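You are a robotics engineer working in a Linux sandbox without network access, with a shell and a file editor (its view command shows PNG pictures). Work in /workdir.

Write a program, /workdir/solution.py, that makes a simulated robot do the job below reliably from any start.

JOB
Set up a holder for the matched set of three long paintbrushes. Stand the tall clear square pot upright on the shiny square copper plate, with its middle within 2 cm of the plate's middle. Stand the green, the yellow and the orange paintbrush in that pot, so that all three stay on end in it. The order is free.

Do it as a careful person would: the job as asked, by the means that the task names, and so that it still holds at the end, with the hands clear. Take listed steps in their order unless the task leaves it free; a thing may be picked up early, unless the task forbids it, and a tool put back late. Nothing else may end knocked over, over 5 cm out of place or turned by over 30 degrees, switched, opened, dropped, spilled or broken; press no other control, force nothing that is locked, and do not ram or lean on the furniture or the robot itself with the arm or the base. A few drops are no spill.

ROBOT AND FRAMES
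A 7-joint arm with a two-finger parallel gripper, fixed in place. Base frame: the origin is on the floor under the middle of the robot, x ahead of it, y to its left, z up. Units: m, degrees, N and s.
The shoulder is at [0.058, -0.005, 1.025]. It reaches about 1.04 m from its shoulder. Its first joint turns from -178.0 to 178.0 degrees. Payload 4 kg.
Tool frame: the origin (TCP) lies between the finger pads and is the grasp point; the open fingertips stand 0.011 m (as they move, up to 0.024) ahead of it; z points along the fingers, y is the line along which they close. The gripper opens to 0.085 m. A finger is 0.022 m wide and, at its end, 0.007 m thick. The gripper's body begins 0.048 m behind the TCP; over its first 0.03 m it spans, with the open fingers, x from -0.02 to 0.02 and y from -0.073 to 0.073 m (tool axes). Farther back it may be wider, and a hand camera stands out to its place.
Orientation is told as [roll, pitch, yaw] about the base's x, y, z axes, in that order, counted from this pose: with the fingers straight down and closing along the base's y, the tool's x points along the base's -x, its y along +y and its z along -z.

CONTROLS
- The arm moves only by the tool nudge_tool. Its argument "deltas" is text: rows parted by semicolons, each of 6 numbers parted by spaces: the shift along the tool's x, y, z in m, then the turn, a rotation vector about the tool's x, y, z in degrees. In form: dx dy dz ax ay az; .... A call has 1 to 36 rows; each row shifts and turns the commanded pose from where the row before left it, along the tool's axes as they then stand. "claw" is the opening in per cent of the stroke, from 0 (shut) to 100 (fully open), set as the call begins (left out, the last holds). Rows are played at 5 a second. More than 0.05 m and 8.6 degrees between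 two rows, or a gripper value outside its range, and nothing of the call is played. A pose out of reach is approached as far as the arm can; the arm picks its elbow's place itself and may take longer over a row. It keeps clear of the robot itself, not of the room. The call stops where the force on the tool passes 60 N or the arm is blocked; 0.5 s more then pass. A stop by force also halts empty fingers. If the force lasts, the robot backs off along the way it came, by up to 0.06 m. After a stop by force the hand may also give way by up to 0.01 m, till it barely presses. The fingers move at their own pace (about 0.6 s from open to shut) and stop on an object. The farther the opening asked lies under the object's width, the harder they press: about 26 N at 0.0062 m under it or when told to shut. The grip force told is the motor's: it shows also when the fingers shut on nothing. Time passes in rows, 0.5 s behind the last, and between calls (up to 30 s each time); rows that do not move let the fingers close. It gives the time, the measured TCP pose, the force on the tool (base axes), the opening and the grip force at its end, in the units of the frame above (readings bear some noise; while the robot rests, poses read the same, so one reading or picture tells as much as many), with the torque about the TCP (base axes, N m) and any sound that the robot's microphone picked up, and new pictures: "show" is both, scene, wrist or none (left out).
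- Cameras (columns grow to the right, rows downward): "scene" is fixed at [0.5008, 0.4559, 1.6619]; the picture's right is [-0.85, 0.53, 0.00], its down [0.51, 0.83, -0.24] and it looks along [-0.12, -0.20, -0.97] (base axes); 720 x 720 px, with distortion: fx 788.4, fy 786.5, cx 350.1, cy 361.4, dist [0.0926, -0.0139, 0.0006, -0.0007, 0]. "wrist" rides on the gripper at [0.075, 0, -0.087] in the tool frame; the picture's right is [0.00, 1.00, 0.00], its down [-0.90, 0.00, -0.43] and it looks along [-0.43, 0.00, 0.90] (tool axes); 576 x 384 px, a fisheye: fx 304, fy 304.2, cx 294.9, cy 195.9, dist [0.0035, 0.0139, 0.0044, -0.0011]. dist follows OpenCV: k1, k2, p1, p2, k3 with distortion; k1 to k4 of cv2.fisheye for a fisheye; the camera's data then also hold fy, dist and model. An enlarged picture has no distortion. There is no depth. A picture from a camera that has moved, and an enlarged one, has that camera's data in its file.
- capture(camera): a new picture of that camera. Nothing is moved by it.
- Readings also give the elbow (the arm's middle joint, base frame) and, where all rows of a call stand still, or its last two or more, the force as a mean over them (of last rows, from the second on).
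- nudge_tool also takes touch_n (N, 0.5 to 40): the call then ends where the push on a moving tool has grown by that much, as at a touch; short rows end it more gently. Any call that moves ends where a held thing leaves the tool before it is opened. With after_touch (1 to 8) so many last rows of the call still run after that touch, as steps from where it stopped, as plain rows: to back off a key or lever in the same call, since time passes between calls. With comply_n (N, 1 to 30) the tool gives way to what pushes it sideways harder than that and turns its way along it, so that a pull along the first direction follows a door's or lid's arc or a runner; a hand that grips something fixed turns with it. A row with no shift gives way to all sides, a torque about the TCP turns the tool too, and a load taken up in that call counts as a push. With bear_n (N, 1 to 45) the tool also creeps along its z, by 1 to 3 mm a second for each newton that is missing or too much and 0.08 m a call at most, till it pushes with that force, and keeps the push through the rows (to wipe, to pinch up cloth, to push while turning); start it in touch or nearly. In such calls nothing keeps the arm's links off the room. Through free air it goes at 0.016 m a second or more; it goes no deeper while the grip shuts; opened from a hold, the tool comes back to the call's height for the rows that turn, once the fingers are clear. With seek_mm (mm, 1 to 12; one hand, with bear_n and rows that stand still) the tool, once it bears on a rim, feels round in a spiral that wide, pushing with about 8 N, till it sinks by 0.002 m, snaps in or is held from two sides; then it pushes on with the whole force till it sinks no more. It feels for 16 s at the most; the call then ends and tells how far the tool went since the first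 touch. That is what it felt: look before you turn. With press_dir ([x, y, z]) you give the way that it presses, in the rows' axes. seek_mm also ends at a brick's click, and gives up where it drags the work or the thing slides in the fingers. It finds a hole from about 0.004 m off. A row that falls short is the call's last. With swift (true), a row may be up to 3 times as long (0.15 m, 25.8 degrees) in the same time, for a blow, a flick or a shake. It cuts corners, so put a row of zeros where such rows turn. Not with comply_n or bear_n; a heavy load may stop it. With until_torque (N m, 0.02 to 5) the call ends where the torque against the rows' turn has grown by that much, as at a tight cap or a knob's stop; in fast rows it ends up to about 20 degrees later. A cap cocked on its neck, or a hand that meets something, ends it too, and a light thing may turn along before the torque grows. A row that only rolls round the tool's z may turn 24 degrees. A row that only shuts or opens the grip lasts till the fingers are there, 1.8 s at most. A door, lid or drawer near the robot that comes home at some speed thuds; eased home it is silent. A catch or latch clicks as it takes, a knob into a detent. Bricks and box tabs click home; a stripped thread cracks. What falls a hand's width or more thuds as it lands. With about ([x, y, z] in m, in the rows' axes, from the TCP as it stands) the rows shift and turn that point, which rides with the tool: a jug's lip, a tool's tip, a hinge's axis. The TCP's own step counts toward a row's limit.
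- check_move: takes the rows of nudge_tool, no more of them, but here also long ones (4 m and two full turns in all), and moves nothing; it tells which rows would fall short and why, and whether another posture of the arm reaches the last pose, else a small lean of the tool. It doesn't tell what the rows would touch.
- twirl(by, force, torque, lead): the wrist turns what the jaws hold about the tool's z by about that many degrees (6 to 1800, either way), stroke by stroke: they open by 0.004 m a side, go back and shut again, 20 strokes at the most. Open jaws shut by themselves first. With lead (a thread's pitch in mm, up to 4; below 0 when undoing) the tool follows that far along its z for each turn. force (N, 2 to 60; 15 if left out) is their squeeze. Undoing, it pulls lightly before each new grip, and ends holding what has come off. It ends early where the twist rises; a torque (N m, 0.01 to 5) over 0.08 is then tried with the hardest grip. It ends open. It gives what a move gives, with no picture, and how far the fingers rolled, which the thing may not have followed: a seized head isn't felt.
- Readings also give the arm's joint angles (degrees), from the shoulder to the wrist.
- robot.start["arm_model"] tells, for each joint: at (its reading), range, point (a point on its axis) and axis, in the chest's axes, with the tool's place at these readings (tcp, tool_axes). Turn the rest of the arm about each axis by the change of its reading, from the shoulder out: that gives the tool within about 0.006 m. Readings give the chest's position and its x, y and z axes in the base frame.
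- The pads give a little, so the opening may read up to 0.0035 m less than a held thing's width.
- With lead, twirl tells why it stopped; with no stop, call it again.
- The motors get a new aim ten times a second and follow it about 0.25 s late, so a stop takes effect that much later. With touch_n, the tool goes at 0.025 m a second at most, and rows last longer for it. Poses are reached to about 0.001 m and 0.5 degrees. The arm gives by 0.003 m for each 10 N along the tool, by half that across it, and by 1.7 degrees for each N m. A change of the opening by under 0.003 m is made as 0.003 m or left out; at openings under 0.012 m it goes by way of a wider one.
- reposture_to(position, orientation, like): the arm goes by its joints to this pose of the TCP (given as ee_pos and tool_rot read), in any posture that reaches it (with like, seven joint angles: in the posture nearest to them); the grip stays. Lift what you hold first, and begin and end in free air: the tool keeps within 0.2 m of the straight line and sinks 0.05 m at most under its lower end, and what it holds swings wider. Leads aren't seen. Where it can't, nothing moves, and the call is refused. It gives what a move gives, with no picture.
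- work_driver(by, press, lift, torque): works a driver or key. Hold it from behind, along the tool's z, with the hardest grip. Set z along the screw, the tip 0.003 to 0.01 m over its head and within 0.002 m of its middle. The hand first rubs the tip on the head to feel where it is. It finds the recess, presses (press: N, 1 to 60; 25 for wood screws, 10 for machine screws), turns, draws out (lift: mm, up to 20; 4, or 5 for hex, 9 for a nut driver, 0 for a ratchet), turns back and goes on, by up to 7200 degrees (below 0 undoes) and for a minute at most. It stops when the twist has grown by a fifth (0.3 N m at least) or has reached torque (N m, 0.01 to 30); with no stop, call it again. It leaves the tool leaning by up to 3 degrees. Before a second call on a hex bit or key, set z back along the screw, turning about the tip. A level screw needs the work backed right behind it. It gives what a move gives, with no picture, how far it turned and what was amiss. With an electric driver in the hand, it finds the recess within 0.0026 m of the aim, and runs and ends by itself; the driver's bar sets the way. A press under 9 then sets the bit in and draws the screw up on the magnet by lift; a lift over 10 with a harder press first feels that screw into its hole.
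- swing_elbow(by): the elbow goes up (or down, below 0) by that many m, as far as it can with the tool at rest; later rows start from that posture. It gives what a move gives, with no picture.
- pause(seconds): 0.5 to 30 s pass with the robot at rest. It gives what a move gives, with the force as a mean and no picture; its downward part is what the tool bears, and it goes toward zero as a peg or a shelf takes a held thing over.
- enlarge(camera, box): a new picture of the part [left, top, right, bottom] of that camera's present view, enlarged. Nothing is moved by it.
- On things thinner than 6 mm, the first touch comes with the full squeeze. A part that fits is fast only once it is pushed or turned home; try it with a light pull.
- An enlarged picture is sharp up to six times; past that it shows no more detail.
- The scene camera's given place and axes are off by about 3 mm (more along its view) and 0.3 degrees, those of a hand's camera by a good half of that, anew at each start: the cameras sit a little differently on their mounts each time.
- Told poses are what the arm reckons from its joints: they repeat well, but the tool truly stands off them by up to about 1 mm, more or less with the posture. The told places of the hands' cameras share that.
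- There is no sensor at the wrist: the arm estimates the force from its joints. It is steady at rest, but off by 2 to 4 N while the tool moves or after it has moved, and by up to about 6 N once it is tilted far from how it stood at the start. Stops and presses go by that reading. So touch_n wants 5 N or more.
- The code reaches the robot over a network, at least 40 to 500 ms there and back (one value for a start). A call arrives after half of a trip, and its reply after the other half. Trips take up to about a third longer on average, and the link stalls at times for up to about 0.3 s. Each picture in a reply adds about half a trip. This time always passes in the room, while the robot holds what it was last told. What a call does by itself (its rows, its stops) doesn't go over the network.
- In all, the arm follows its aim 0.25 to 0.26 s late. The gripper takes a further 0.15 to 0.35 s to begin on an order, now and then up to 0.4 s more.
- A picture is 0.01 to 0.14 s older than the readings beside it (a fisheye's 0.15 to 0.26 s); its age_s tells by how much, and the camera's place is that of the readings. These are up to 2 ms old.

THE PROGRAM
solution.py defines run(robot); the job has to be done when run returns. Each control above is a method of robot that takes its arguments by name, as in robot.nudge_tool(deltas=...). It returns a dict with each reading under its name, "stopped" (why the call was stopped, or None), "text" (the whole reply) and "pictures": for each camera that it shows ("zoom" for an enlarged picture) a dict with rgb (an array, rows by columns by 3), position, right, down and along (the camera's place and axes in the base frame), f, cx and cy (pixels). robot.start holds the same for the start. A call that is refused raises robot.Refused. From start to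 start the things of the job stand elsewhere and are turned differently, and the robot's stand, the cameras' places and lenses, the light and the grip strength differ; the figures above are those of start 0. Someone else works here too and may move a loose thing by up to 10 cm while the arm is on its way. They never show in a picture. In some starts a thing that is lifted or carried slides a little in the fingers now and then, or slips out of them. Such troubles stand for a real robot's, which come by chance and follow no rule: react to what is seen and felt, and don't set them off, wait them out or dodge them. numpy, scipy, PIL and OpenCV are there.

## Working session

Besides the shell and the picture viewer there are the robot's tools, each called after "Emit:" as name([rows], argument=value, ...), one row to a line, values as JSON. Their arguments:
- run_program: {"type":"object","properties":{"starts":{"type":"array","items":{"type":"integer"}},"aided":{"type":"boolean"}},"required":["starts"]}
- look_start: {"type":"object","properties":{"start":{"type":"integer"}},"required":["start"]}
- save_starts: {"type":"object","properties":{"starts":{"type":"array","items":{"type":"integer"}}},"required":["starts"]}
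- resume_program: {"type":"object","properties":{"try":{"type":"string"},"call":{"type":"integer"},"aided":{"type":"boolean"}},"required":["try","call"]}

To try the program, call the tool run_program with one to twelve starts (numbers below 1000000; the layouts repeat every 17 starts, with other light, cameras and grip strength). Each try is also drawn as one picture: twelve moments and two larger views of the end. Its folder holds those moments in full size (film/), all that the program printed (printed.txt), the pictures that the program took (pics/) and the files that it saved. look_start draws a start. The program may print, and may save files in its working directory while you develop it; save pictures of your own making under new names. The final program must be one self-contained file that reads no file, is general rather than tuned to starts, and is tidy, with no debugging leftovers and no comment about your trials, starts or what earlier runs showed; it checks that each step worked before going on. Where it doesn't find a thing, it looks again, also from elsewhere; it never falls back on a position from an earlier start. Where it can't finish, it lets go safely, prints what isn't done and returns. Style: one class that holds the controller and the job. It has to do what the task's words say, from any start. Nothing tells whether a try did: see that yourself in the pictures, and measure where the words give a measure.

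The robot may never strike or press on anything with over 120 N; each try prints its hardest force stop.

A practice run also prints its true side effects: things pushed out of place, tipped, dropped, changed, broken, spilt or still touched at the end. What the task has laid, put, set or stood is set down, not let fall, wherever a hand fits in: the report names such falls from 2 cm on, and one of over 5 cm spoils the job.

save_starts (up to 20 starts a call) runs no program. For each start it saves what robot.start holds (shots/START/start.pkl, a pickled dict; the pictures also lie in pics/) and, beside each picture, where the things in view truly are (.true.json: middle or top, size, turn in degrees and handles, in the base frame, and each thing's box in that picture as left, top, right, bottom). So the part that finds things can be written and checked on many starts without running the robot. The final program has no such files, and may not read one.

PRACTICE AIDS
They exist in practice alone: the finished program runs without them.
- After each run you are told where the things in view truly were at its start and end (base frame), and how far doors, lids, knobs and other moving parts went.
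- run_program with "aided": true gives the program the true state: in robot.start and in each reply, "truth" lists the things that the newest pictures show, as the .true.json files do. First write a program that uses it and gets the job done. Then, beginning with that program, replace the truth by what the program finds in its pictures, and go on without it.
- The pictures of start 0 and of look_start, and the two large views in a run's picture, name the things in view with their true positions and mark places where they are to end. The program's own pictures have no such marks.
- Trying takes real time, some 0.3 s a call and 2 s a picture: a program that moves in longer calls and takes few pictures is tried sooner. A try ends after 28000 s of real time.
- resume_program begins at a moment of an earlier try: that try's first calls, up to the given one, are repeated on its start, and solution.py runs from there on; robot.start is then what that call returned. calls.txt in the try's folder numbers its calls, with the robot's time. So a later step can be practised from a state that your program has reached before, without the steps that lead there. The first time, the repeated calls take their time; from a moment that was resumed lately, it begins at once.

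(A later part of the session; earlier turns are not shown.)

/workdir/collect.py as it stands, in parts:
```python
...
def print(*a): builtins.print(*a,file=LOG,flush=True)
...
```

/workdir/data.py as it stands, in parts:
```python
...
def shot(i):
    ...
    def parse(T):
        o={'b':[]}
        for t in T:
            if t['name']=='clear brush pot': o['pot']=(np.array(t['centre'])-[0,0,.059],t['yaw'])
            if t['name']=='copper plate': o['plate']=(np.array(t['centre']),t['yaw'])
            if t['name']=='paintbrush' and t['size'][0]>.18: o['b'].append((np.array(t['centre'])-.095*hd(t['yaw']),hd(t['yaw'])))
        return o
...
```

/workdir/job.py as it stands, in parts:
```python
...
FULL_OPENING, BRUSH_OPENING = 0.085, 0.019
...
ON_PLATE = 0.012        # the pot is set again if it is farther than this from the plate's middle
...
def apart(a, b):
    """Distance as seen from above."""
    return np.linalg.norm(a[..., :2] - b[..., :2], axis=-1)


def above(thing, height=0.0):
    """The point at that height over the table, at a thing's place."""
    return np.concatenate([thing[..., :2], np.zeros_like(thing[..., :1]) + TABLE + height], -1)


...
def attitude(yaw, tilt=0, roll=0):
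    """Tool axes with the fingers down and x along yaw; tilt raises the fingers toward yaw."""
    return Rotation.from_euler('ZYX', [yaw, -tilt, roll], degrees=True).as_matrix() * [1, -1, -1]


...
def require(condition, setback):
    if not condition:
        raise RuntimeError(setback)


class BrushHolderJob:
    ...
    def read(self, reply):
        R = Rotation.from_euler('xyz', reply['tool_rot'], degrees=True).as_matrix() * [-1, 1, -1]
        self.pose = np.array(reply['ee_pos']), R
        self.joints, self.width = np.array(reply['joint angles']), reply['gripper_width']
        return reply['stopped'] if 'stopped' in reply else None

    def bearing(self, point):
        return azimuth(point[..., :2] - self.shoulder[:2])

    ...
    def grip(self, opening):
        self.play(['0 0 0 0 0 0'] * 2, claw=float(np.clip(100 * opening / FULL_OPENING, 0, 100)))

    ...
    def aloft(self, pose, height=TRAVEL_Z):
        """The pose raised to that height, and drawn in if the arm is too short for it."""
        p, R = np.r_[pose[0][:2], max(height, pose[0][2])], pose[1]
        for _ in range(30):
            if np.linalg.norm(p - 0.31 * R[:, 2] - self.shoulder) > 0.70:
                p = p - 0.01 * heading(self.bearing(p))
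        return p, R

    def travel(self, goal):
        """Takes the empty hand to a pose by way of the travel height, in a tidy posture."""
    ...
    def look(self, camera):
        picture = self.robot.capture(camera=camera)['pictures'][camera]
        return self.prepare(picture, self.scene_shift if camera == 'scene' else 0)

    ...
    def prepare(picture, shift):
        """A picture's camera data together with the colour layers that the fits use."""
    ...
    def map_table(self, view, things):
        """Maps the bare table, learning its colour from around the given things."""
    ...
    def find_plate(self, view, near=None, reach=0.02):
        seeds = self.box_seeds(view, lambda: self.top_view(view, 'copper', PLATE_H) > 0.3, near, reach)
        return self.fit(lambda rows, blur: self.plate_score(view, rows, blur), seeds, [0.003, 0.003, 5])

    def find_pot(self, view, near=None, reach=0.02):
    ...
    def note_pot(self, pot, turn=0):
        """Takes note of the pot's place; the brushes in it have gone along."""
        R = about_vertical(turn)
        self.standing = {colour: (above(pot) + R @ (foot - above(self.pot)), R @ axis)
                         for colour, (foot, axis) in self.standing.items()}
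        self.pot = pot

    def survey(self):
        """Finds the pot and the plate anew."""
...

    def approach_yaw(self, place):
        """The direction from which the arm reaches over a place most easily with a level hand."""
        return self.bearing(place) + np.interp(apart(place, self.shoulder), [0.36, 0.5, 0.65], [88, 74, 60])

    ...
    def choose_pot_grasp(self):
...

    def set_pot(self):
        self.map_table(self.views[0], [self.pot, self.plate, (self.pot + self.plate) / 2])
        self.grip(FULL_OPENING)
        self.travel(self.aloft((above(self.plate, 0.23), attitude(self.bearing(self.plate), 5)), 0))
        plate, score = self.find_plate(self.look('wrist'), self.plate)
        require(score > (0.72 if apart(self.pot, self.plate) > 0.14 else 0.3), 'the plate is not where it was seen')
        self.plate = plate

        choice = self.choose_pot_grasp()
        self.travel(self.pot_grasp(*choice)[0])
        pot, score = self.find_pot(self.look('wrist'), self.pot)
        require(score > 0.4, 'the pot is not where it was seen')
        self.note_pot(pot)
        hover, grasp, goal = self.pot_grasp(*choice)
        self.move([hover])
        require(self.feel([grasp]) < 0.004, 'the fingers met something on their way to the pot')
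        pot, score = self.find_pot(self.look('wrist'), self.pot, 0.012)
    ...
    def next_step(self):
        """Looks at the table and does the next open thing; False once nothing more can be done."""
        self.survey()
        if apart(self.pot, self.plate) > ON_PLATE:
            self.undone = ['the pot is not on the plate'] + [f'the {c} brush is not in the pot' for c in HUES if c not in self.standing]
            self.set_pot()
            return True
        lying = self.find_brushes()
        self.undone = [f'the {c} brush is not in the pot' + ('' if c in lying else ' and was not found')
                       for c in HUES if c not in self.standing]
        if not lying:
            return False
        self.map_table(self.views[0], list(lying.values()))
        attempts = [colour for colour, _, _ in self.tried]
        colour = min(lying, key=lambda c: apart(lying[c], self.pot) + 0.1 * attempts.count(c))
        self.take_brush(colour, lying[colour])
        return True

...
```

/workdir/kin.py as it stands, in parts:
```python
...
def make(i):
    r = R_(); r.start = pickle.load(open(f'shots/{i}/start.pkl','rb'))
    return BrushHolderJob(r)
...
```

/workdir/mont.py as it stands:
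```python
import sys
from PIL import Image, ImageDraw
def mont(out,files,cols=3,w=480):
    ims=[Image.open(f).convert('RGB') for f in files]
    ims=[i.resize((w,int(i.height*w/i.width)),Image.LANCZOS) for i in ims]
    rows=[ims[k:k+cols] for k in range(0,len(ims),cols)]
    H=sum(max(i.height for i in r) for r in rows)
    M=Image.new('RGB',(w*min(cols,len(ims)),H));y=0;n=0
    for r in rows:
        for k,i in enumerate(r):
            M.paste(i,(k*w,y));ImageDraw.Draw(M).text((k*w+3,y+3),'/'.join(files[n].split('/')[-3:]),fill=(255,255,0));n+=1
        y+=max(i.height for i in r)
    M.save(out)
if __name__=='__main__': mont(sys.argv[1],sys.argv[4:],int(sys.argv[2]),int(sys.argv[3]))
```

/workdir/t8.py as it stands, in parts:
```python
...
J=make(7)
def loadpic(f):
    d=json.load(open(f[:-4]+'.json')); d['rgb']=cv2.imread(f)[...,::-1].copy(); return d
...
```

```bash
cd /workdir && grep -E "find_plate|find_pot |choose_|SETB|tint" runs/023_start112/log.txt | cut -c1-160 | sed -n 1,110p; ls runs/023_start112 runs/023_start112/pics | head -60
```

```text
    find_pot [] ([ 0.4432  0.5557 33.3168], 0.9748) 1.1s
    find_plate [] ([ 0.3229  0.5117 55.8938], 0.8719) 0.3s
    find_plate [] ([ 0.3201  0.5218 55.7692], 0.9595) 0.1s
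    tint [] 0.038020287 0.0s
    find_plate [] ([ 0.324   0.5181 55.7756], 0.9963) 0.0s
    choose_pot_grasp [] (33.3168, 0) 0.0s
    find_pot [] ([ 0.4451  0.5592 33.6334], 0.8641) 0.1s
    find_pot [0.012] ([ 0.4441  0.5582 32.9412], 0.6477) 0.1s
    find_pot [] ([ 0.323   0.5191 40.8371], 0.8063) 0.1s
    find_pot [] ([ 0.3207  0.5159 40.6953], 0.4656) 0.1s
    find_pot [] ([ 0.324   0.5181 40.6872], 0.4656) 0.1s
    find_pot [] ([ 0.324  0.518 40.702], 0.4657) 1.0s
    find_pot [] ([ 0.3153  0.5292 41.4864], 0.5360) 0.1s
    find_pot [] ([ 0.3155  0.5292 41.6229], 0.5361) 0.5s
    find_plate [] ([ 0.3251  0.5143 57.0081], 0.9602) 0.3s
    find_plate [0.06] ([ 0.3251  0.5142 57.3005], 0.9602) 0.1s
    tint [] -0.11265141 0.0s
    find_plate [] ([ 0.3246  0.5189 56.011 ], 0.8254) 0.0s
    choose_pot_grasp [] (41.4864, 0) 0.0s
    find_pot [] ([ 0.3228  0.5188 37.9473], 0.8503) 0.1s
    find_pot [0.012] ([ 0.3221  0.5178 39.8841], 0.5256) 0.1s
    find_pot [] ([ 0.324   0.5198 41.2254], 0.8522) 0.1s
    find_pot [] ([ 0.3254  0.5194 41.19  ], 0.4801) 0.1s
    find_pot [] ([ 0.3246  0.5188 41.4204], 0.4800) 0.1s
    find_pot [] ([ 0.3246  0.5187 41.5145], 0.4803) 0.9s
    find_plate [] ([ 0.3247  0.5141 57.2573], 0.9656) 0.2s
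    find_plate [0.06] ([ 0.3247  0.5141 57.1942], 0.9655) 0.1s
    tint [] -0.11492132 0.0s
    choose_brush_grasp ['yellow'] ((0.1000, 0, 0), False) 0.0s
    find_pot [] ([ 0.3246  0.5188 41.3198], 0.4785) 0.1s
    find_pot [] ([ 0.3247  0.5186 41.5448], 0.4782) 1.0s
    find_pot [] ([ 0.3169  0.5296 42.1307], 0.5318) 0.1s
    find_pot [] ([ 0.3169  0.5297 42.1814], 0.5315) 0.6s
    find_plate [] ([ 0.3246  0.5139 56.7738], 0.9655) 0.3s
    find_plate [0.06] ([ 0.3249  0.514  57.3441], 0.9655) 0.1s
    tint [] -0.11417644 0.0s
    find_plate [] ([ 0.3243  0.5184 56.074 ], 0.8090) 0.0s
    choose_pot_grasp [] (42.1307, 0) 0.0s
    find_pot [] ([ 0.3236  0.5203 40.5211], 0.8701) 0.1s
    find_pot [0.012] ([ 0.3234  0.5197 38.8235], 0.5105) 0.1s
    find_pot [] ([ 0.3237  0.5194 40.7339], 0.8514) 0.1s
    find_pot [] ([ 0.3236  0.5179 40.9876], 0.4716) 0.1s
    find_pot [] ([ 0.3243  0.5184 41.0762], 0.4715) 0.1s
    find_pot [] ([ 0.3243  0.5184 41.1063], 0.4711) 1.0s
    find_pot [] ([ 0.3163  0.5293 41.254 ], 0.5307) 0.1s
    find_pot [] ([ 0.3161  0.5294 41.2121], 0.5305) 0.5s
    find_plate [] ([ 0.3253  0.5148 57.258 ], 0.9659) 0.3s
    find_plate [0.06] ([ 0.3252  0.5147 57.0125], 0.9659) 0.1s
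    tint [] -0.11020611 0.0s
    find_plate [] ([ 0.324   0.5183 55.1824], 0.8160) 0.0s
    choose_pot_grasp [] (41.2540, 0) 0.0s
    find_pot [] ([ 0.3234  0.5196 39.735 ], 0.8660) 0.1s
    find_pot [0.012] ([ 0.323   0.5182 39.9014], 0.4910) 0.1s
    find_pot [] ([ 0.3234  0.5201 40.3079], 0.7398) 0.1s
    find_pot [] ([ 0.3242  0.5192 39.4983], 0.4637) 0.1s
    find_pot [] ([ 0.324   0.5182 39.434 ], 0.4637) 0.1s
    find_pot [] ([ 0.324   0.5183 39.6198], 0.4635) 1.0s
    find_pot [] ([ 0.3156  0.5303 39.0013], 0.5238) 0.1s
    find_pot [] ([ 0.3157  0.5302 38.6729], 0.5234) 0.5s
    find_plate [] ([ 0.3254  0.5139 57.5987], 0.9651) 0.3s
    find_plate [0.06] ([ 0.3253  0.514  57.4484], 0.9652) 0.1s
    tint [] -0.11775097 0.0s
    find_plate [] ([ 0.3237  0.5181 55.0365], 0.8145) 0.0s
    choose_pot_grasp [] (39.0013, 0) 0.0s
    find_pot [] ([ 0.3232  0.5202 39.1955], 0.8818) 0.1s
    find_pot [0.012] ([ 0.3231  0.5194 39.4187], 0.4935) 0.1s
    find_pot [] ([ 0.3223  0.5196 40.8694], 0.7134) 0.1s
    find_pot [] ([ 0.3228  0.5172 39.4051], 0.4650) 0.1s
    find_pot [] ([ 0.3243  0.5185 41.9761], 0.4610) 0.1s
    find_pot [] ([ 0.3243  0.5184 41.8346], 0.4616) 1.0s
    find_pot [] ([ 0.3147  0.5291 40.1476], 0.5516) 0.1s
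    find_pot [] ([ 0.3144  0.5294 40.3426], 0.5511) 0.6s
    find_plate [] ([ 0.3258  0.5147 58.1413], 0.9613) 0.3s
    find_plate [0.06] ([ 0.3259  0.5147 58.3328], 0.9612) 0.1s
    tint [] -0.11742273 0.0s
    find_plate [] ([ 0.3244  0.5191 55.7313], 0.8352) 0.0s
    choose_pot_grasp [] (40.1476, 0) 0.0s
    find_pot [] ([ 0.3224  0.5197 39.4494], 0.8659) 0.1s
    find_pot [0.012] ([ 0.3219  0.5183 39.9282], 0.4913) 0.1s
    find_pot [] ([ 0.3231  0.5201 40.058 ], 0.7177) 0.1s
    find_pot [] ([ 0.325   0.5191 39.7773], 0.4653) 0.1s
    find_pot [] ([ 0.3243  0.5191 39.7437], 0.4649) 0.1s
    find_pot [] ([ 0.3244  0.5192 39.9477], 0.4651) 1.0s
    find_pot [] ([ 0.3157  0.5298 39.0417], 0.5384) 0.1s
    find_pot [] ([ 0.3157  0.5296 39.1862], 0.5383) 0.5s
    find_plate [] ([ 0.3257  0.515  58.0301], 0.9658) 0.2s
    find_plate [0.06] ([ 0.3256  0.5151 58.1463], 0.9659) 0.1s
    tint [] -0.11740514 0.0s
    find_plate [] ([ 0.3239  0.519  55.5881], 0.8160) 0.0s
    choose_pot_grasp [] (39.0417, 0) 0.0s
    find_pot [] ([ 0.323   0.5204 39.7304], 0.8698) 0.1s
    find_pot [0.012] ([ 0.3227  0.5194 39.8062], 0.4684) 0.1s
    find_pot [] ([ 0.3228  0.5199 40.7448], 0.7624) 0.1s
    find_pot [] ([ 0.3237  0.519  41.1542], 0.4670) 0.1s
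    find_pot [] ([ 0.3239  0.519  41.1124], 0.4676) 0.1s
    find_pot [] ([ 0.3239  0.5189 41.2907], 0.4672) 0.9s
    find_pot [] ([ 0.315   0.5299 39.7939], 0.5256) 0.1s
    find_pot [] ([ 0.3149  0.5299 39.5466], 0.5254) 0.6s
    find_plate [] ([ 0.3258  0.5152 57.6284], 0.9662) 0.3s
    find_plate [0.06] ([ 0.3258  0.5152 57.6354], 0.9661) 0.1s
    tint [] -0.118805036 0.0s
    find_plate [] ([ 0.3238  0.5191 56.0112], 0.8218) 0.0s
    choose_pot_grasp [] (39.7939, 0) 0.0s
    find_pot [] ([ 0.3225  0.5201 39.7541], 0.8821) 0.1s
    find_pot [0.012] ([ 0.3223  0.5192 39.9561], 0.4895) 0.1s
    find_pot [] ([ 0.3243  0.521  41.2732], 0.8197) 0.1s
    find_pot [] ([ 0.3263  0.5205 40.7358], 0.4967) 0.1s
    find_pot [] ([ 0.3238  0.5191 40.5884], 0.4964) 0.1s
    find_pot [] ([ 0.3237  0.519  40.7014], 0.4965) 1.0s
    find_plate [] ([ 0.3224  0.514  55.7516], 0.9657) 0.3s
runs/023_start112:
calls.txt
film
film.png
log.txt
pics
printed.txt
solution.py

runs/023_start112/pics:
000_scene.json
000_scene.png
000_wrist.json
000_wrist.png
005_scene.json
005_scene.png
010_wrist.json
010_wrist.png
016_wrist.json
016_wrist.png
021_wrist.json
021_wrist.png
025_wrist.json
025_wrist.png
027_wrist.json
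027_wrist.png
031_wrist.json
031_wrist.png
033_wrist.json
033_wrist.png
036_wrist.json
036_wrist.png
038_wrist.json
038_wrist.png
040_wrist.json
040_wrist.png
043_wrist.json
043_wrist.png
045_wrist.json
045_wrist.png
047_wrist.json
047_wrist.png
052_wrist.json
052_wrist.png
058_scene.json
058_scene.png
063_wrist.json
063_wrist.png
069_wrist.json
069_wrist.png
074_wrist.json
074_wrist.png
078_wrist.json
078_wrist.png
080_wrist.json
080_wrist.png
084_wrist.json
084_wrist.png
086_wrist.json
086_wrist.png
```

```bash
cd /workdir && python3 mont.py v/a.png 2 800 runs/023_start112/pics/058_scene.png runs/023_start112/pics/063_wrist.png runs/023_start112/pics/052_wrist.png runs/023_start112/pics/069_wrist.png
```

```text
(no output)
```

View /workdir/v/a.png

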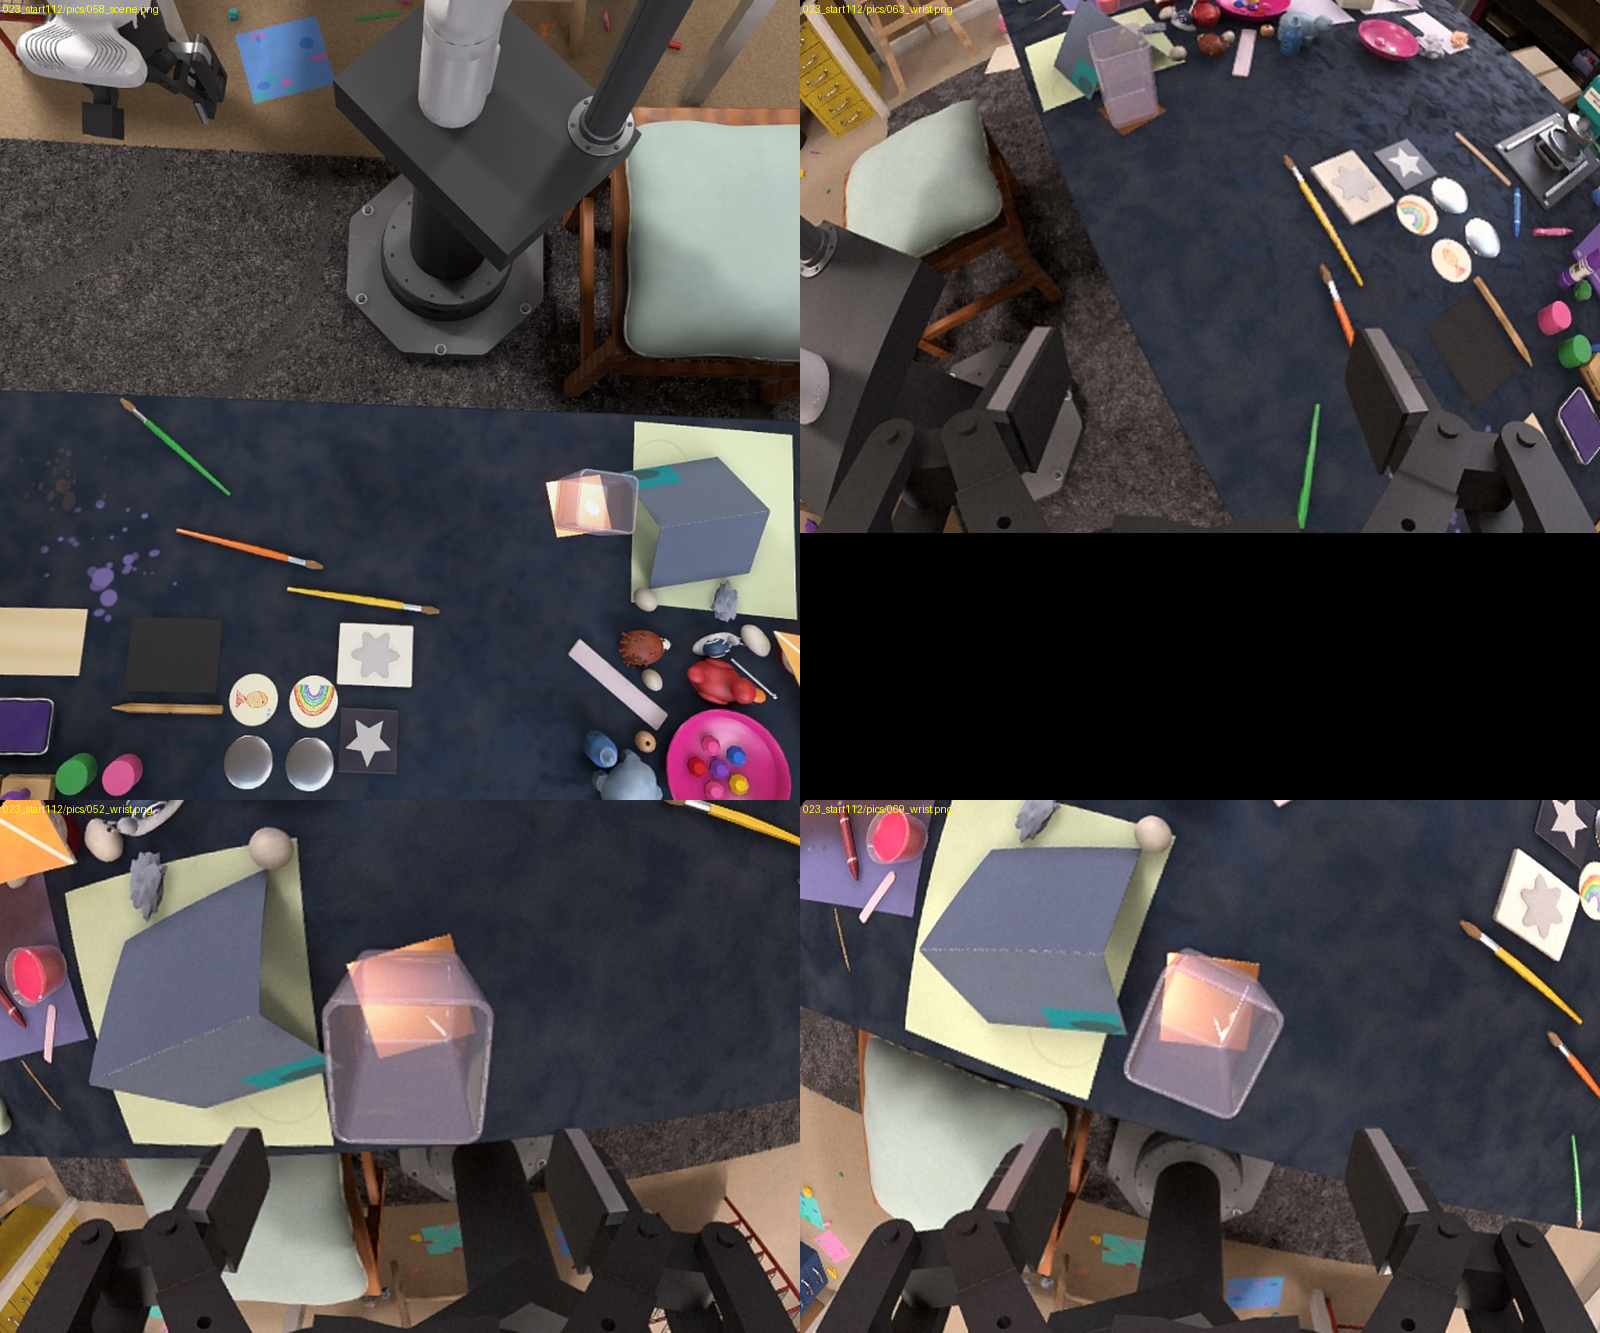

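```bash
cd /workdir && cat kin.py | head -40; cat t8.py | head -30; cat data.py; ls shots | wc -l; ls shots/3 shots/3/pics; cat shots/3/pics/000_scene.true.json | head -c 1500
```

```text
import numpy as np, pickle, job
from job import *
class R_:
    class Refused(Exception): pass
def make(i):
    r = R_(); r.start = pickle.load(open(f'shots/{i}/start.pkl','rb'))
    return BrushHolderJob(r)
if __name__ == '__main__':
    J = make(13)
    print(J.joint_range, J.shoulder)
    held = (np.array([-0.153,0,0.0196]), np.array([1.,0,0]))
    for r in (0.36,0.40,0.45,0.5,0.55,0.6,0.65,0.7,0.75):
        print('r', r, 'formula', round(J.approach_yaw(J.shoulder+r*heading(40.))-40))
        for psi in range(0,111,15):
            J.pot = np.r_[J.shoulder[:2]+r*heading(40.)[:2], 40+psi]
            J.side_yaw = lambda: 40.+psi
            J.standing = {}
            path = J.plan_insertion(held)
            low = shifted(path[0], -UP*0.115)
            qs = [J.posture(p) for p in (low,*path)]
            print('   ', psi, *[('None'.ljust(30) if q is None else np.array2string(q.round().astype(int)).ljust(30)) for q in (qs[0],qs[2],qs[3])])
import pickle, numpy as np, json, cv2, glob
from kin import make
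from job import *
J=make(7)
def loadpic(f):
    d=json.load(open(f[:-4]+'.json')); d['rgb']=cv2.imread(f)[...,::-1].copy(); return d
if __name__=='__main__':
  for i in range(9):
    r,p=pickle.load(open(f'runs/015_start7/s{i}.pkl','rb'))
    J.read(r); view=J.prepare(p['wrist'],0)
    seeds=np.r_[J.pose[0][:2],angles(J.pose[1])[0],0]+grid([-.004,0,.004],[-.004,0,.004],[0],np.arange(-0.002,0.04,0.003))
    print(i,J.pose[0],J.fit(lambda rows,blur:J.pot_score(view,rows,blur),seeds,[.002,.002,1,.002]))
  print(json.load(open('runs/014_start7/pics/033_scene.json')).keys())
import pickle,json,numpy as np
def hd(a): a=np.radians(a); return np.array([np.cos(a),np.sin(a),0])
def shot(i):
    s=pickle.load(open(f'shots/{i}/start.pkl','rb'))
    T=json.load(open(f'shots/{i}/pics/000_scene.true.json'))['things']
    W=json.load(open(f'shots/{i}/pics/000_wrist.true.json'))['things']
    def parse(T):
        o={'b':[]}
        for t in T:
            if t['name']=='clear brush pot': o['pot']=(np.array(t['centre'])-[0,0,.059],t['yaw'])
            if t['name']=='copper plate': o['plate']=(np.array(t['centre']),t['yaw'])
            if t['name']=='paintbrush' and t['size'][0]>.18: o['b'].append((np.array(t['centre'])-.095*hd(t['yaw']),hd(t['yaw'])))
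        return o
    return s,parse(T),parse(W)
57
shots/3:
pics
start.pkl

shots/3/pics:
000_scene.json
000_scene.png
000_scene.true.json
000_wrist.json
000_wrist.png
000_wrist.true.json
{"time_s": 0.0, "things": [{"name": "clear brush pot", "centre": [0.277, 0.355, 0.779], "size": [0.066, 0.066, 0.118], "yaw": -134.0, "tilt": 0, "foot_top_z": [0.72, 0.838], "box": [352, 246, 406, 319]}, {"name": "copper plate", "centre": [0.339, 0.414, 0.721], "size": [0.07, 0.07, 0.002], "yaw": -112.0, "tilt": 0, "foot_top_z": [0.72, 0.722], "box": [408, 283, 467, 336]}, {"name": "paintbrush", "centre": [0.287, 0.259, 0.725], "size": [0.19, 0.01, 0.01], "yaw": -43.0, "tilt": 0, "foot_top_z": [0.719, 0.73], "box": [307, 286, 335, 397]}, {"name": "clear pot", "top": [0.277, 0.355, 0.724], "size": [0.06, 0.06], "yaw": -134.0}, {"name": "paintbrush", "centre": [0.582, 0.138, 0.725], "size": [0.19, 0.01, 0.01], "yaw": -86.0, "tilt": 0, "foot_top_z": [0.719, 0.73], "box": [297, 522, 422, 616]}, {"name": "paintbrush", "centre": [0.469, 0.305, 0.725], "size": [0.19, 0.01, 0.01], "yaw": 123.0, "tilt": 0, "foot_top_z": [0.719, 0.73], "box": [392, 363, 452, 489]}, {"name": "wet plaster plaque", "centre": [0.53, 0.437, 0.724], "size": [0.09, 0.07, 0.008], "yaw": -45.0, "tilt": 0, "foot_top_z": [0.72, 0.728], "box": [499, 376, 562, 451]}, {"name": "rainbow picture disc", "centre": [0.621, 0.426, 0.721], "size": [0.058, 0.058, 0.002], "yaw": -45.0, "tilt": 0, "foot_top_z": [0.72, 0.722], "box": [541, 454, 587, 499]}, {"name": "folded card", "centre": [0.137, 0.581, 0.767], "size": [0.125, 0.147, 0.094], "yaw": -33.0, "tilt": 0, "foot_top_z": [0.72, 0.814], "box": [439, 73, 507, 188]}, {"
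```

```bash
cd /workdir && for d in runs/023_* runs/021_* runs/020_*; do echo -n "$d: "; grep -E "find_pot \[0.004\]" $d/log.txt | sed -E 's/.*, ([0-9.-]+)\) .*/\1/' | tr '\n' ' '; echo -n " pot sets: "; grep -c choose_pot $d/log.txt; done
```

```text
runs/023_start102: 0.8872 0.8731 0.8336  pot sets: 1
runs/023_start103: 0.3990 0.1434 0.1594  pot sets: 1
runs/023_start104: 0.6040 0.8037 0.5549  pot sets: 1
runs/023_start106: 0.8245 0.8092 0.8276  pot sets: 3
runs/023_start108: 0.7846 0.7736 0.7616  pot sets: 1
runs/023_start109: 0.5235 0.4219 0.5213  pot sets: 2
runs/023_start110: 0.5795 0.5718 0.5563  pot sets: 1
runs/023_start111: 0.6668 0.6535 0.6298  pot sets: 1
runs/023_start112: 0.4136 0.5897 0.4710  pot sets: 16
runs/023_start114: 0.6103 0.6082 0.5753  pot sets: 1
runs/023_start115: 0.7394 0.6840 0.6510  pot sets: 1
runs/023_start116: 0.6046 0.6448 0.5829  pot sets: 2
runs/021_start11:  pot sets: runs/021_start28:  pot sets: runs/021_start3:  pot sets: runs/021_start33:  pot sets: runs/021_start41:  pot sets: runs/021_start48:  pot sets: runs/020_start17: 0.5896 0.5735 0.6128 0.5887  pot sets: 4
runs/020_start28: 0.6355 0.5732  pot sets: 3grep: runs/021_start11/log.txt: No such file or directory
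grep: runs/021_start11/log.txt: No such file or directory
grep: runs/021_start28/log.txt: No such file or directory
grep: runs/021_start28/log.txt: No such file or directory
grep: runs/021_start3/log.txt: No such file or directory
grep: runs/021_start3/log.txt: No such file or directory
grep: runs/021_start33/log.txt: No such file or directory
grep: runs/021_start33/log.txt: No such file or directory
grep: runs/021_start41/log.txt: No such file or directory
grep: runs/021_start41/log.txt: No such file or directory
grep: runs/021_start48/log.txt: No such file or directory
grep: runs/021_start48/log.txt: No such file or directory
```

```bash
cd /workdir && cat > t30.py <<'E'
import numpy as np, glob, re
from kin import make
from data import shot
from job import *
from multiprocessing import Pool
def one(i):
    s,T,W=shot(i); J=make(i)
    v=J.prepare(s['pictures']['scene'],0)
    pl=np.r_[T['plate'][0][:2],0]; pot=np.r_[T['pot'][0][:2],0]
    f,sc=J.find_pot(v,pl)
    f2,sc2=J.find_pot(v,pl,0.004)
    return i,round(float(apart(pl,pot)),3),round(sc,2),round(float(apart(f,pl)),4),round(sc2,2),round(float(apart(f2,pl)),4)
if __name__=='__main__':
    with Pool(6) as p:
        for r in sorted(p.map(one,range(57)),key=lambda r:-r[2])[:20]: print(r)
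E
OMP_NUM_THREADS=1 python3 t30.py; for s in 103 106 109 116; do echo == $s; grep -E "find_plate|find_pot |choose_|SETB" runs/023_start$s/log.txt | cut -c1-110 | head -42; done
```

```text
(41, 0.19, 0.41, 0.005, 0.41, 0.0051)
(28, 0.224, 0.36, 0.0044, 0.34, 0.0059)
(45, 0.224, 0.36, 0.0077, 0.36, 0.0068)
(56, 0.149, 0.35, 0.0076, 0.35, 0.0076)
(19, 0.185, 0.34, 0.0046, 0.34, 0.0046)
(27, 0.127, 0.33, 0.0048, 0.34, 0.0047)
(43, 0.287, 0.33, 0.0041, 0.33, 0.0057)
(48, 0.239, 0.33, 0.0083, 0.33, 0.0083)
(17, 0.152, 0.32, 0.0096, 0.32, 0.0103)
(23, 0.251, 0.32, 0.0087, 0.32, 0.0088)
(44, 0.127, 0.32, 0.0084, 0.32, 0.0084)
(52, 0.1, 0.32, 0.0021, 0.32, 0.0022)
(24, 0.189, 0.31, 0.0069, 0.31, 0.0068)
(30, 0.317, 0.31, 0.0087, 0.31, 0.0088)
(46, 0.209, 0.31, 0.0026, 0.31, 0.0025)
(11, 0.224, 0.3, 0.0099, 0.3, 0.0099)
(29, 0.209, 0.3, 0.0052, 0.3, 0.0052)
(38, 0.189, 0.3, 0.0317, 0.12, 0.0013)
(0, 0.152, 0.29, 0.0178, 0.26, 0.0044)
(22, 0.149, 0.29, 0.0042, 0.29, 0.0041)
== 103
    find_pot [] ([ 0.3464  0.3865 26.7948], 0.7800) 0.9s
    find_plate [] ([0.2888 0.4673 2.4374], 0.9844) 0.2s
    find_plate [] ([0.2979 0.4658 4.05  ], 0.9721) 0.0s
    choose_pot_grasp [] (26.7948, 0) 0.0s
    find_pot [] ([ 0.3541  0.383  26.0899], 0.7145) 0.1s
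    find_pot [0.012] ([ 0.3523  0.3818 24.7277], 0.5494) 0.1s
    find_pot [] ([ 0.2982  0.4648 45.264 ], 0.7934) 0.1s
    find_pot [] ([ 0.2895  0.4693 44.0393], 0.8188) 0.1s
    find_pot [] ([ 0.2978  0.4658 43.9401], 0.8189) 0.1s
    find_plate [] ([ 0.0418  0.5574 42.2003], 0.4866) 0.2s
    find_plate [0.06] ([0.2975 0.4636 4.0406], 0.6526) 0.1s
    choose_brush_grasp ['green'] ((0.1530, 0, 0), True) 0.0s
    find_pot [0.11] ([ 0.2981  0.4656 45.982 ], 0.3987) 0.5s
    find_pot [0.004] ([ 0.2981  0.4656 45.9814], 0.3990) 0.1s
    find_pot [] ([ 0.2976  0.4659 43.8189], 0.8000) 0.1s
    find_plate [] ([ 0.0418  0.5585 41.3761], 0.4879) 0.2s
    find_plate [0.06] ([0.2974 0.4634 4.2259], 0.6432) 0.1s
    choose_brush_grasp ['yellow'] ((0.1530, 0, 0), True) 0.0s
    find_pot [0.11] ([ 0.2727  0.5453 39.5681], 0.2918) 0.5s
    find_pot [0.004] ([ 0.2974  0.4655 42.2296], 0.1434) 0.1s
    find_pot [] ([ 0.2979  0.4658 43.5022], 0.7919) 0.1s
    find_plate [] ([ 0.1617  0.6629 44.4111], 0.4997) 0.2s
    find_plate [0.06] ([0.2975 0.4633 3.2785], 0.6036) 0.1s
    choose_brush_grasp ['orange'] ((0.1530, 0, 0), True) 0.0s
    find_pot [0.11] ([ 0.1929  0.5736 40.7123], 0.2889) 0.6s
    find_pot [0.004] ([ 0.2974  0.4646 44.2315], 0.1594) 0.1s
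    find_pot [] ([ 0.298   0.4656 44.0848], 0.7770) 0.1s
    find_plate [] ([ 0.1616  0.6625 43.8763], 0.4876) 0.2s
    find_plate [0.06] ([ 0.2978  0.4631 92.5335], 0.5991) 0.1s
== 106
    find_pot [] ([ 0.5068  0.5158 17.9761], 0.9467) 1.0s
    find_plate [] ([ 0.3517  0.4061 31.5512], 0.9987) 0.1s
    find_plate [] ([ 0.3523  0.4113 31.4544], 0.9928) 0.0s
    choose_pot_grasp [] (17.9761, 0) 0.0s
    find_pot [] ([ 0.508   0.5192 17.0285], 0.8083) 0.1s
    find_pot [0.012] ([ 0.5059  0.5186 18.0877], 0.6203) 0.1s
    find_pot [] ([ 0.3523  0.4113 38.0226], 0.8221) 0.1s
    find_pot [] ([ 0.3519  0.4074 39.5272], 0.8520) 0.1s
    find_pot [] ([ 0.3523  0.4114 39.7625], 0.8524) 0.1s
    find_plate [] ([ 0.3535  0.41   32.1692], 0.8664) 0.1s
    find_plate [0.06] ([ 0.3534  0.4101 32.4569], 0.8666) 0.1s
    choose_brush_grasp ['orange'] ((0.1530, 0, 0), True) 0.0s
    find_pot [0.11] ([ 0.3522  0.4115 39.369 ], 0.8243) 0.5s
    find_pot [0.004] ([ 0.3522  0.4115 39.4742], 0.8245) 0.1s
    find_pot [] ([ 0.3522  0.4116 38.8219], 0.8238) 0.1s
    find_plate [] ([ 0.3525  0.4097 31.7987], 0.8004) 0.1s
    find_plate [0.06] ([ 0.3523  0.4095 31.4528], 0.8002) 0.1s
    choose_brush_grasp ['green'] ((0.1530, 0, 0), True) 0.0s
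    find_pot [0.11] ([ 0.352   0.4115 38.0571], 0.8095) 0.5s
    find_pot [0.004] ([ 0.352   0.4114 37.7986], 0.8092) 0.1s
    find_pot [] ([ 0.3522  0.4118 38.8863], 0.8384) 0.1s
    find_plate [] ([ 0.3534  0.4102 30.5291], 0.7380) 0.1s
    find_plate [0.06] ([ 0.3535  0.4101 30.3186], 0.7385) 0.1s
    choose_brush_grasp ['yellow'] ((0.1530, 0, 0), True) 0.0s
    find_pot [0.11] ([ 0.3521  0.412  39.034 ], 0.8272) 0.6s
    find_pot [0.004] ([ 0.3521  0.4119 39.094 ], 0.8276) 0.1s
    find_pot [] ([ 0.3523  0.4116 38.6731], 0.8154) 0.1s
    find_plate [] ([ 0.8388  0.1264 44.3663], 0.5756) 0.1s
    find_plate [0.06] ([ 0.3433  0.431  36.0212], 0.6197) 0.1s
    find_plate [] ([ 0.3533  0.4147 30.0689], 0.4953) 0.0s
    choose_pot_grasp [] (128.6731, 0) 0.0s
    find_pot [] ([ 0.351   0.4119 37.0921], 0.7811) 0.1s
    find_pot [0.012] ([ 0.3518  0.4108 39.3791], 0.5355) 0.1s
    find_pot [] ([ 0.3545  0.4152 38.7357], 0.8097) 0.1s
    find_pot [] ([ 0.3564  0.4151 39.8443], 0.8167) 0.1s
    find_pot [] ([ 0.3534  0.4147 39.9234], 0.8161) 0.1s
    find_plate [] ([ 0.3503  0.409  29.2949], 0.6100) 0.1s
    find_plate [0.06] ([ 0.3464  0.435  35.4284], 0.5781) 0.1s
    find_plate [] ([ 0.3519  0.4114 31.9051], 0.4655) 0.0s
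    choose_pot_grasp [] (129.9234, 0) 0.0s
    find_pot [] ([ 0.3543  0.4153 38.1836], 0.8178) 0.1s
    find_pot [0.012] ([ 0.3556  0.4145 38.7543], 0.5958) 0.1s
== 109
    find_pot [] ([ 0.3774  0.4511 39.4352], 0.9410) 0.9s
    find_plate [] ([ 0.211   0.3584 47.5789], 0.8784) 0.5s
    find_plate [] ([ 0.2127  0.3588 47.6582], 0.9570) 0.1s
    find_plate [] ([ 0.2145  0.3585 47.3241], 0.9890) 0.0s
    choose_pot_grasp [] (39.4352, 0) 0.0s
    find_pot [] ([ 0.3807  0.4498 38.9285], 0.8239) 0.1s
    find_pot [0.012] ([ 0.3791  0.4483 38.4893], 0.6743) 0.1s
SETBACK the pot is sliding out of the fingers
    find_pot [] ([ 0.3982  0.4214 22.1617], 0.0312) 0.1s
    find_pot [] ([ 0.306   0.3839 62.3429], 0.7578) 1.0s
    find_plate [] ([ 0.2102  0.36   47.3918], 0.8766) 0.5s
    find_plate [] ([ 0.212   0.3582 48.9141], 0.9460) 0.1s
    find_plate [] ([ 0.2144  0.3589 46.911 ], 0.9871) 0.0s
    choose_pot_grasp [] (62.3429, 0) 0.0s
    find_pot [] ([ 0.3093  0.383  62.3076], 0.8118) 0.1s
    find_pot [0.012] ([ 0.3078  0.3809 61.9891], 0.7049) 0.1s
    find_pot [] ([ 0.2148  0.357  62.1173], 0.8440) 0.1s
    find_pot [] ([ 0.212   0.3581 61.8469], 0.6998) 0.1s
    find_pot [] ([ 0.2144  0.3589 62.0424], 0.6993) 0.1s
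    find_plate [] ([ 0.2133  0.3601 47.7121], 0.9274) 0.5s
    find_plate [0.06] ([ 0.2133  0.3602 47.7506], 0.9274) 0.1s
    choose_brush_grasp ['yellow'] ((0.1530, 0, 0), True) 0.0s
    find_pot [0.11] ([ 0.2139  0.3588 61.215 ], 0.5235) 0.5s
    find_pot [0.004] ([ 0.214   0.3587 60.9083], 0.5235) 0.1s
    find_pot [] ([ 0.2142  0.3589 62.1772], 0.7031) 0.1s
    find_plate [] ([ 0.2136  0.3595 48.3895], 0.9151) 0.4s
    find_plate [0.06] ([ 0.2136  0.3595 48.5197], 0.9151) 0.1s
    choose_brush_grasp ['orange'] ((0.1530, 0, 0), True) 0.0s
    find_pot [0.11] ([ 0.2143  0.3595 63.6266], 0.4227) 0.5s
    find_pot [0.004] ([ 0.2143  0.3596 63.5214], 0.4219) 0.1s
    find_pot [] ([ 0.2142  0.3588 62.1785], 0.7064) 0.1s
    find_plate [] ([-0.1369  0.09    8.3665], 0.5226) 0.5s
    find_plate [0.06] ([ 0.2132  0.3588 53.0008], 0.8513) 0.1s
    choose_brush_grasp ['green'] ((0.1530, 0, 0), True) 0.0s
    find_pot [0.11] ([ 0.2141  0.3593 63.1588], 0.5203) 0.6s
    find_pot [0.004] ([ 0.2141  0.3593 63.0859], 0.5213) 0.1s
    find_pot [] ([ 0.2141  0.3589 62.4952], 0.6990) 0.1s
    find_plate [] ([-0.1366  0.0901  8.5017], 0.5238) 0.5s
    find_plate [0.06] ([ 0.2133  0.3583 52.7449], 0.8076) 0.1s
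== 116
    find_pot [] ([ 0.4845  0.5117 24.197 ], 0.9496) 1.0s
    find_plate [] ([0.294  0.3709 1.0092], 0.9073) 0.1s
    find_plate [] ([ 0.287   0.3812 91.4262], 0.9804) 0.0s
    choose_pot_grasp [] (24.1970, 0) 0.0s
    find_pot [] ([ 0.4804  0.5213 24.4824], 0.9095) 0.1s
    find_pot [0.012] ([ 0.4804  0.5246 28.4091], 0.1957) 0.1s
SETBACK the pot is no longer between the fingers
    find_pot [] ([ 0.5037  0.5322 29.3397], 0.0665) 0.1s
    find_pot [] ([ 0.4597  0.4539 26.1187], 0.9714) 1.0s
    find_plate [] ([0.2935 0.3712 1.3765], 0.8749) 0.2s
    find_plate [] ([ 0.2832  0.3819 91.3701], 0.9851) 0.1s
    find_plate [] ([0.2868 0.3816 1.5081], 0.9919) 0.0s
    choose_pot_grasp [] (26.1187, 0) 0.0s
    find_pot [] ([ 0.4557  0.4631 26.744 ], 0.9108) 0.1s
    find_pot [0.012] ([ 0.4547  0.4624 26.7332], 0.6868) 0.1s
    find_pot [] ([ 0.2866  0.3812 48.1644], 0.8761) 0.1s
    find_pot [] ([ 0.2935  0.3731 49.6282], 0.6113) 0.1s
    find_pot [] ([ 0.2868  0.3815 49.5519], 0.6113) 0.1s
    find_plate [] ([ 0.2856  0.38   92.5409], 0.9155) 0.2s
    find_plate [0.06] ([ 0.2856  0.3801 92.2913], 0.9154) 0.1s
    choose_brush_grasp ['yellow'] ((0.1530, 0, 0), True) 0.0s
    find_pot [0.11] ([ 0.2868  0.3815 49.6832], 0.6038) 0.5s
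    find_pot [0.004] ([ 0.2869  0.3815 49.581 ], 0.6046) 0.1s
    find_pot [] ([ 0.2866  0.3816 49.7431], 0.6071) 0.1s
    find_plate [] ([0.286  0.3793 3.2509], 0.8861) 0.2s
    find_plate [0.06] ([ 0.286   0.3792 93.3032], 0.8860) 0.1s
    choose_brush_grasp ['green'] ((0.1530, 0, 0), True) 0.0s
    find_pot [0.11] ([ 0.2865  0.3817 49.705 ], 0.6440) 0.5s
    find_pot [0.004] ([ 0.2865  0.3817 49.7812], 0.6448) 0.1s
    find_pot [] ([ 0.2865  0.3816 49.8261], 0.6269) 0.1s
    find_plate [] ([ 0.0814  0.5927 40.1624], 0.5035) 0.2s
    find_plate [0.06] ([0.2859 0.3796 2.4651], 0.8153) 0.1s
    choose_brush_grasp ['orange'] ((0.1530, 0, 0), True) 0.0s
    find_pot [0.11] ([ 0.2865  0.3816 49.9055], 0.5832) 0.6s
    find_pot [0.004] ([ 0.2866  0.3816 49.8895], 0.5829) 0.1s
    find_pot [] ([ 0.286   0.3813 48.8972], 0.6047) 0.1s
    find_plate [] ([ 0.0813  0.5918 40.8572], 0.4969) 0.2s
    find_plate [0.06] ([0.2866 0.3786 0.8839], 0.7694) 0.1s
```

```bash
cd /workdir && python3 - <<'E'
s=open('job.py').read()
old=s[s.index("    def set_pot(self):"):s.index("        choice = self.choose_pot_grasp()")]
new='''    def set_pot(self):
        self.map_table(self.views[0], [self.pot, self.plate, (self.pot + self.plate) / 2])
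'''
s=s.replace(old,new)
s=s.replace('''    def approach_yaw(self, place):
''','''    def look_closely(self):
        """Measures the plate from just above it, and the pot too if it stands there."""
        self.grip(FULL_OPENING)
        self.travel(self.aloft((above(self.plate, 0.23), attitude(self.bearing(self.plate), 5)), 0))
        view, gap = self.look('wrist'), apart(self.pot, self.plate)
        plate, score = self.find_plate(view, self.plate, 0.028)
        require(score > (0.72 if gap > 0.14 else 0.3), 'the plate is not where it was seen')
        self.plate = plate
        if gap < 0.05:
            pot, score = self.find_pot(view, self.pot, 0.028)
            require(score > 0.4, 'the pot is not where it was seen')
            self.note_pot(pot)

    def approach_yaw(self, place):
''',1)
s=s.replace('''        self.survey()
        if apart(self.pot, self.plate) > ON_PLATE:
''','''        self.survey()
        if apart(self.pot, self.plate) > ON_PLATE or len(self.views) > 1:  # what is seen from afar is rough
            self.look_closely()
        if apart(self.pot, self.plate) > ON_PLATE:
''',1)
open('job.py','w').write(s)
E
cat > t31.py <<'E'
import re,glob,json,numpy as np
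from t8 import *
# close looks: wrist pictures taken with the camera ~0.32 over the table, looking down near the plate
for run,true in (('023_start112',(0.324,0.5185)),('023_start106',(0.3525,0.412)),('020_start17',None),('020_start28',None),('022_start28',None),('022_start37',None)):
    log=open(f'runs/{run}/log.txt').read()
    if true is None:
        m=re.findall(r'find_plate \[\] \(\[ *([-\d.]+) +([-\d.]+)',log); true=tuple(map(float,m[2 if float(re.findall(r'find_plate \[\] \(\[.*, ([\d.]+)\)',log)[0])<0.89 else 1]))
    for f in sorted(glob.glob(f'runs/{run}/pics/*_wrist.png')):
        d=loadpic(f); p=np.array(d['position']); a=np.array(d['along'])
        if abs(p[2]-1.043)<0.004 and apart(p,np.array(true))<0.09:
            v=J.prepare(d,0); near=np.r_[np.array(true)+[0.015,-0.015],0]
            pl,s1=J.find_plate(v,near,0.028); po,s2=J.find_pot(v,near,0.028)
            print(f,((pl[:2]-true)*1000).round(1),round(s1,2),((po[:2]-true)*1000).round(1),round(s2,2))
E
python3 t31.py
```

```text
runs/023_start112/pics/016_wrist.png [-0.  -0.4] 1.0 [ 5.8 -1.5] 0.2
runs/023_start112/pics/069_wrist.png [0.6 0.4] 0.83 [-1.9  1.5] 0.89
runs/023_start112/pics/131_wrist.png [ 0.3 -0.1] 0.81 [-0.5  2.2] 0.9
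runs/023_start112/pics/168_wrist.png [ 0.1 -0.2] 0.82 [-0.9  1.3] 0.9
runs/023_start112/pics/203_wrist.png [-0.2 -0.1] 0.81 [-1.4  2.4] 0.9
runs/023_start112/pics/238_wrist.png [0.3 0.7] 0.84 [-2.2  1.9] 0.88
runs/023_start112/pics/271_wrist.png [0.  0.6] 0.82 [-1.5  2.8] 0.9
runs/023_start112/pics/305_wrist.png [-0.3  0.6] 0.82 [-1.9  2.7] 0.9
runs/023_start112/pics/370_wrist.png [0.6 0.7] 0.72 [-0.4  3.2] 0.89
runs/023_start112/pics/403_wrist.png [0.1 0.9] 0.74 [-0.5  2.9] 0.88
runs/023_start112/pics/436_wrist.png [0.1 1.2] 0.79 [-1.8  2.3] 0.87
runs/023_start112/pics/469_wrist.png [0.1 0.7] 0.76 [-2.5  2.5] 0.87
runs/023_start112/pics/502_wrist.png [ 0.  -0.1] 0.73 [-0.4  1.6] 0.87
runs/023_start112/pics/535_wrist.png [0.3 0.6] 0.73 [-0.7  2.4] 0.87
runs/023_start112/pics/568_wrist.png [-0.5  0.7] 0.7 [0.8 2.2] 0.89
runs/023_start112/pics/662_wrist.png [-0.7  0.5] 0.63 [0.2 1. ] 0.8
runs/023_start106/pics/010_wrist.png [-0.1 -0.6] 0.99 [28.2 13.5] 0.19
runs/023_start106/pics/162_wrist.png [0.5 3. ] 0.49 [-0.4 -0.1] 0.72
runs/023_start106/pics/192_wrist.png [-0.8 -0.7] 0.47 [3.5 3.4] 0.69
runs/020_start17/pics/009_wrist.png [ 0.4 -0.8] 0.98 [30.4  9. ] 0.26
runs/020_start17/pics/057_wrist.png [-0.9 -0.3] 0.75 [ 19.7 -10.9] 0.84
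runs/020_start17/pics/226_wrist.png [1.3 0.7] 0.61 [-1.6  2.4] 0.8
runs/020_start17/pics/264_wrist.png [ 0.4 -0.6] 0.98 [28.   9.1] 0.23
runs/020_start28/pics/015_wrist.png [ 0.7 -1.1] 0.97 [-15.7   2.3] 0.19
runs/020_start28/pics/059_wrist.png [ 0.4 -0.2] 0.77 [19.1 -9.9] 0.84
runs/020_start28/pics/164_wrist.png [ 0.5 -0.3] 0.71 [-1.3  0.3] 0.89
runs/022_start28/pics/014_wrist.png [-0.1  0. ] 0.97 [-11.7   1.3] 0.16
runs/022_start28/pics/058_wrist.png [-0.6  0.9] 0.78 [ 19.6 -10.7] 0.78
runs/022_start28/pics/179_wrist.png [-0.9  0.3] 0.71 [-0.7  1.9] 0.86
runs/022_start28/pics/231_wrist.png [-0.5  0.3] 0.97 [ 46.1 -32.5] 0.19
runs/022_start37/pics/009_wrist.png [-0.1 -0.2] 0.99 [ 48.6 -34.1] 0.14
runs/022_start37/pics/053_wrist.png [-0.3  1. ] 0.57 [ 19.7 -12.5] 0.82
runs/022_start37/pics/202_wrist.png [0.9 1.7] 0.49 [-0.9  1.7] 0.82
runs/022_start37/pics/241_wrist.png [-0.5  0.5] 0.98 [ 49.5 -23.3] 0.23
```

```bash
cd /workdir && cat job.py devtail.py > solution.py && python3 -c "import ast;ast.parse(open('solution.py').read())" && cp job.py job_024.py
```

```text
(no output)
```

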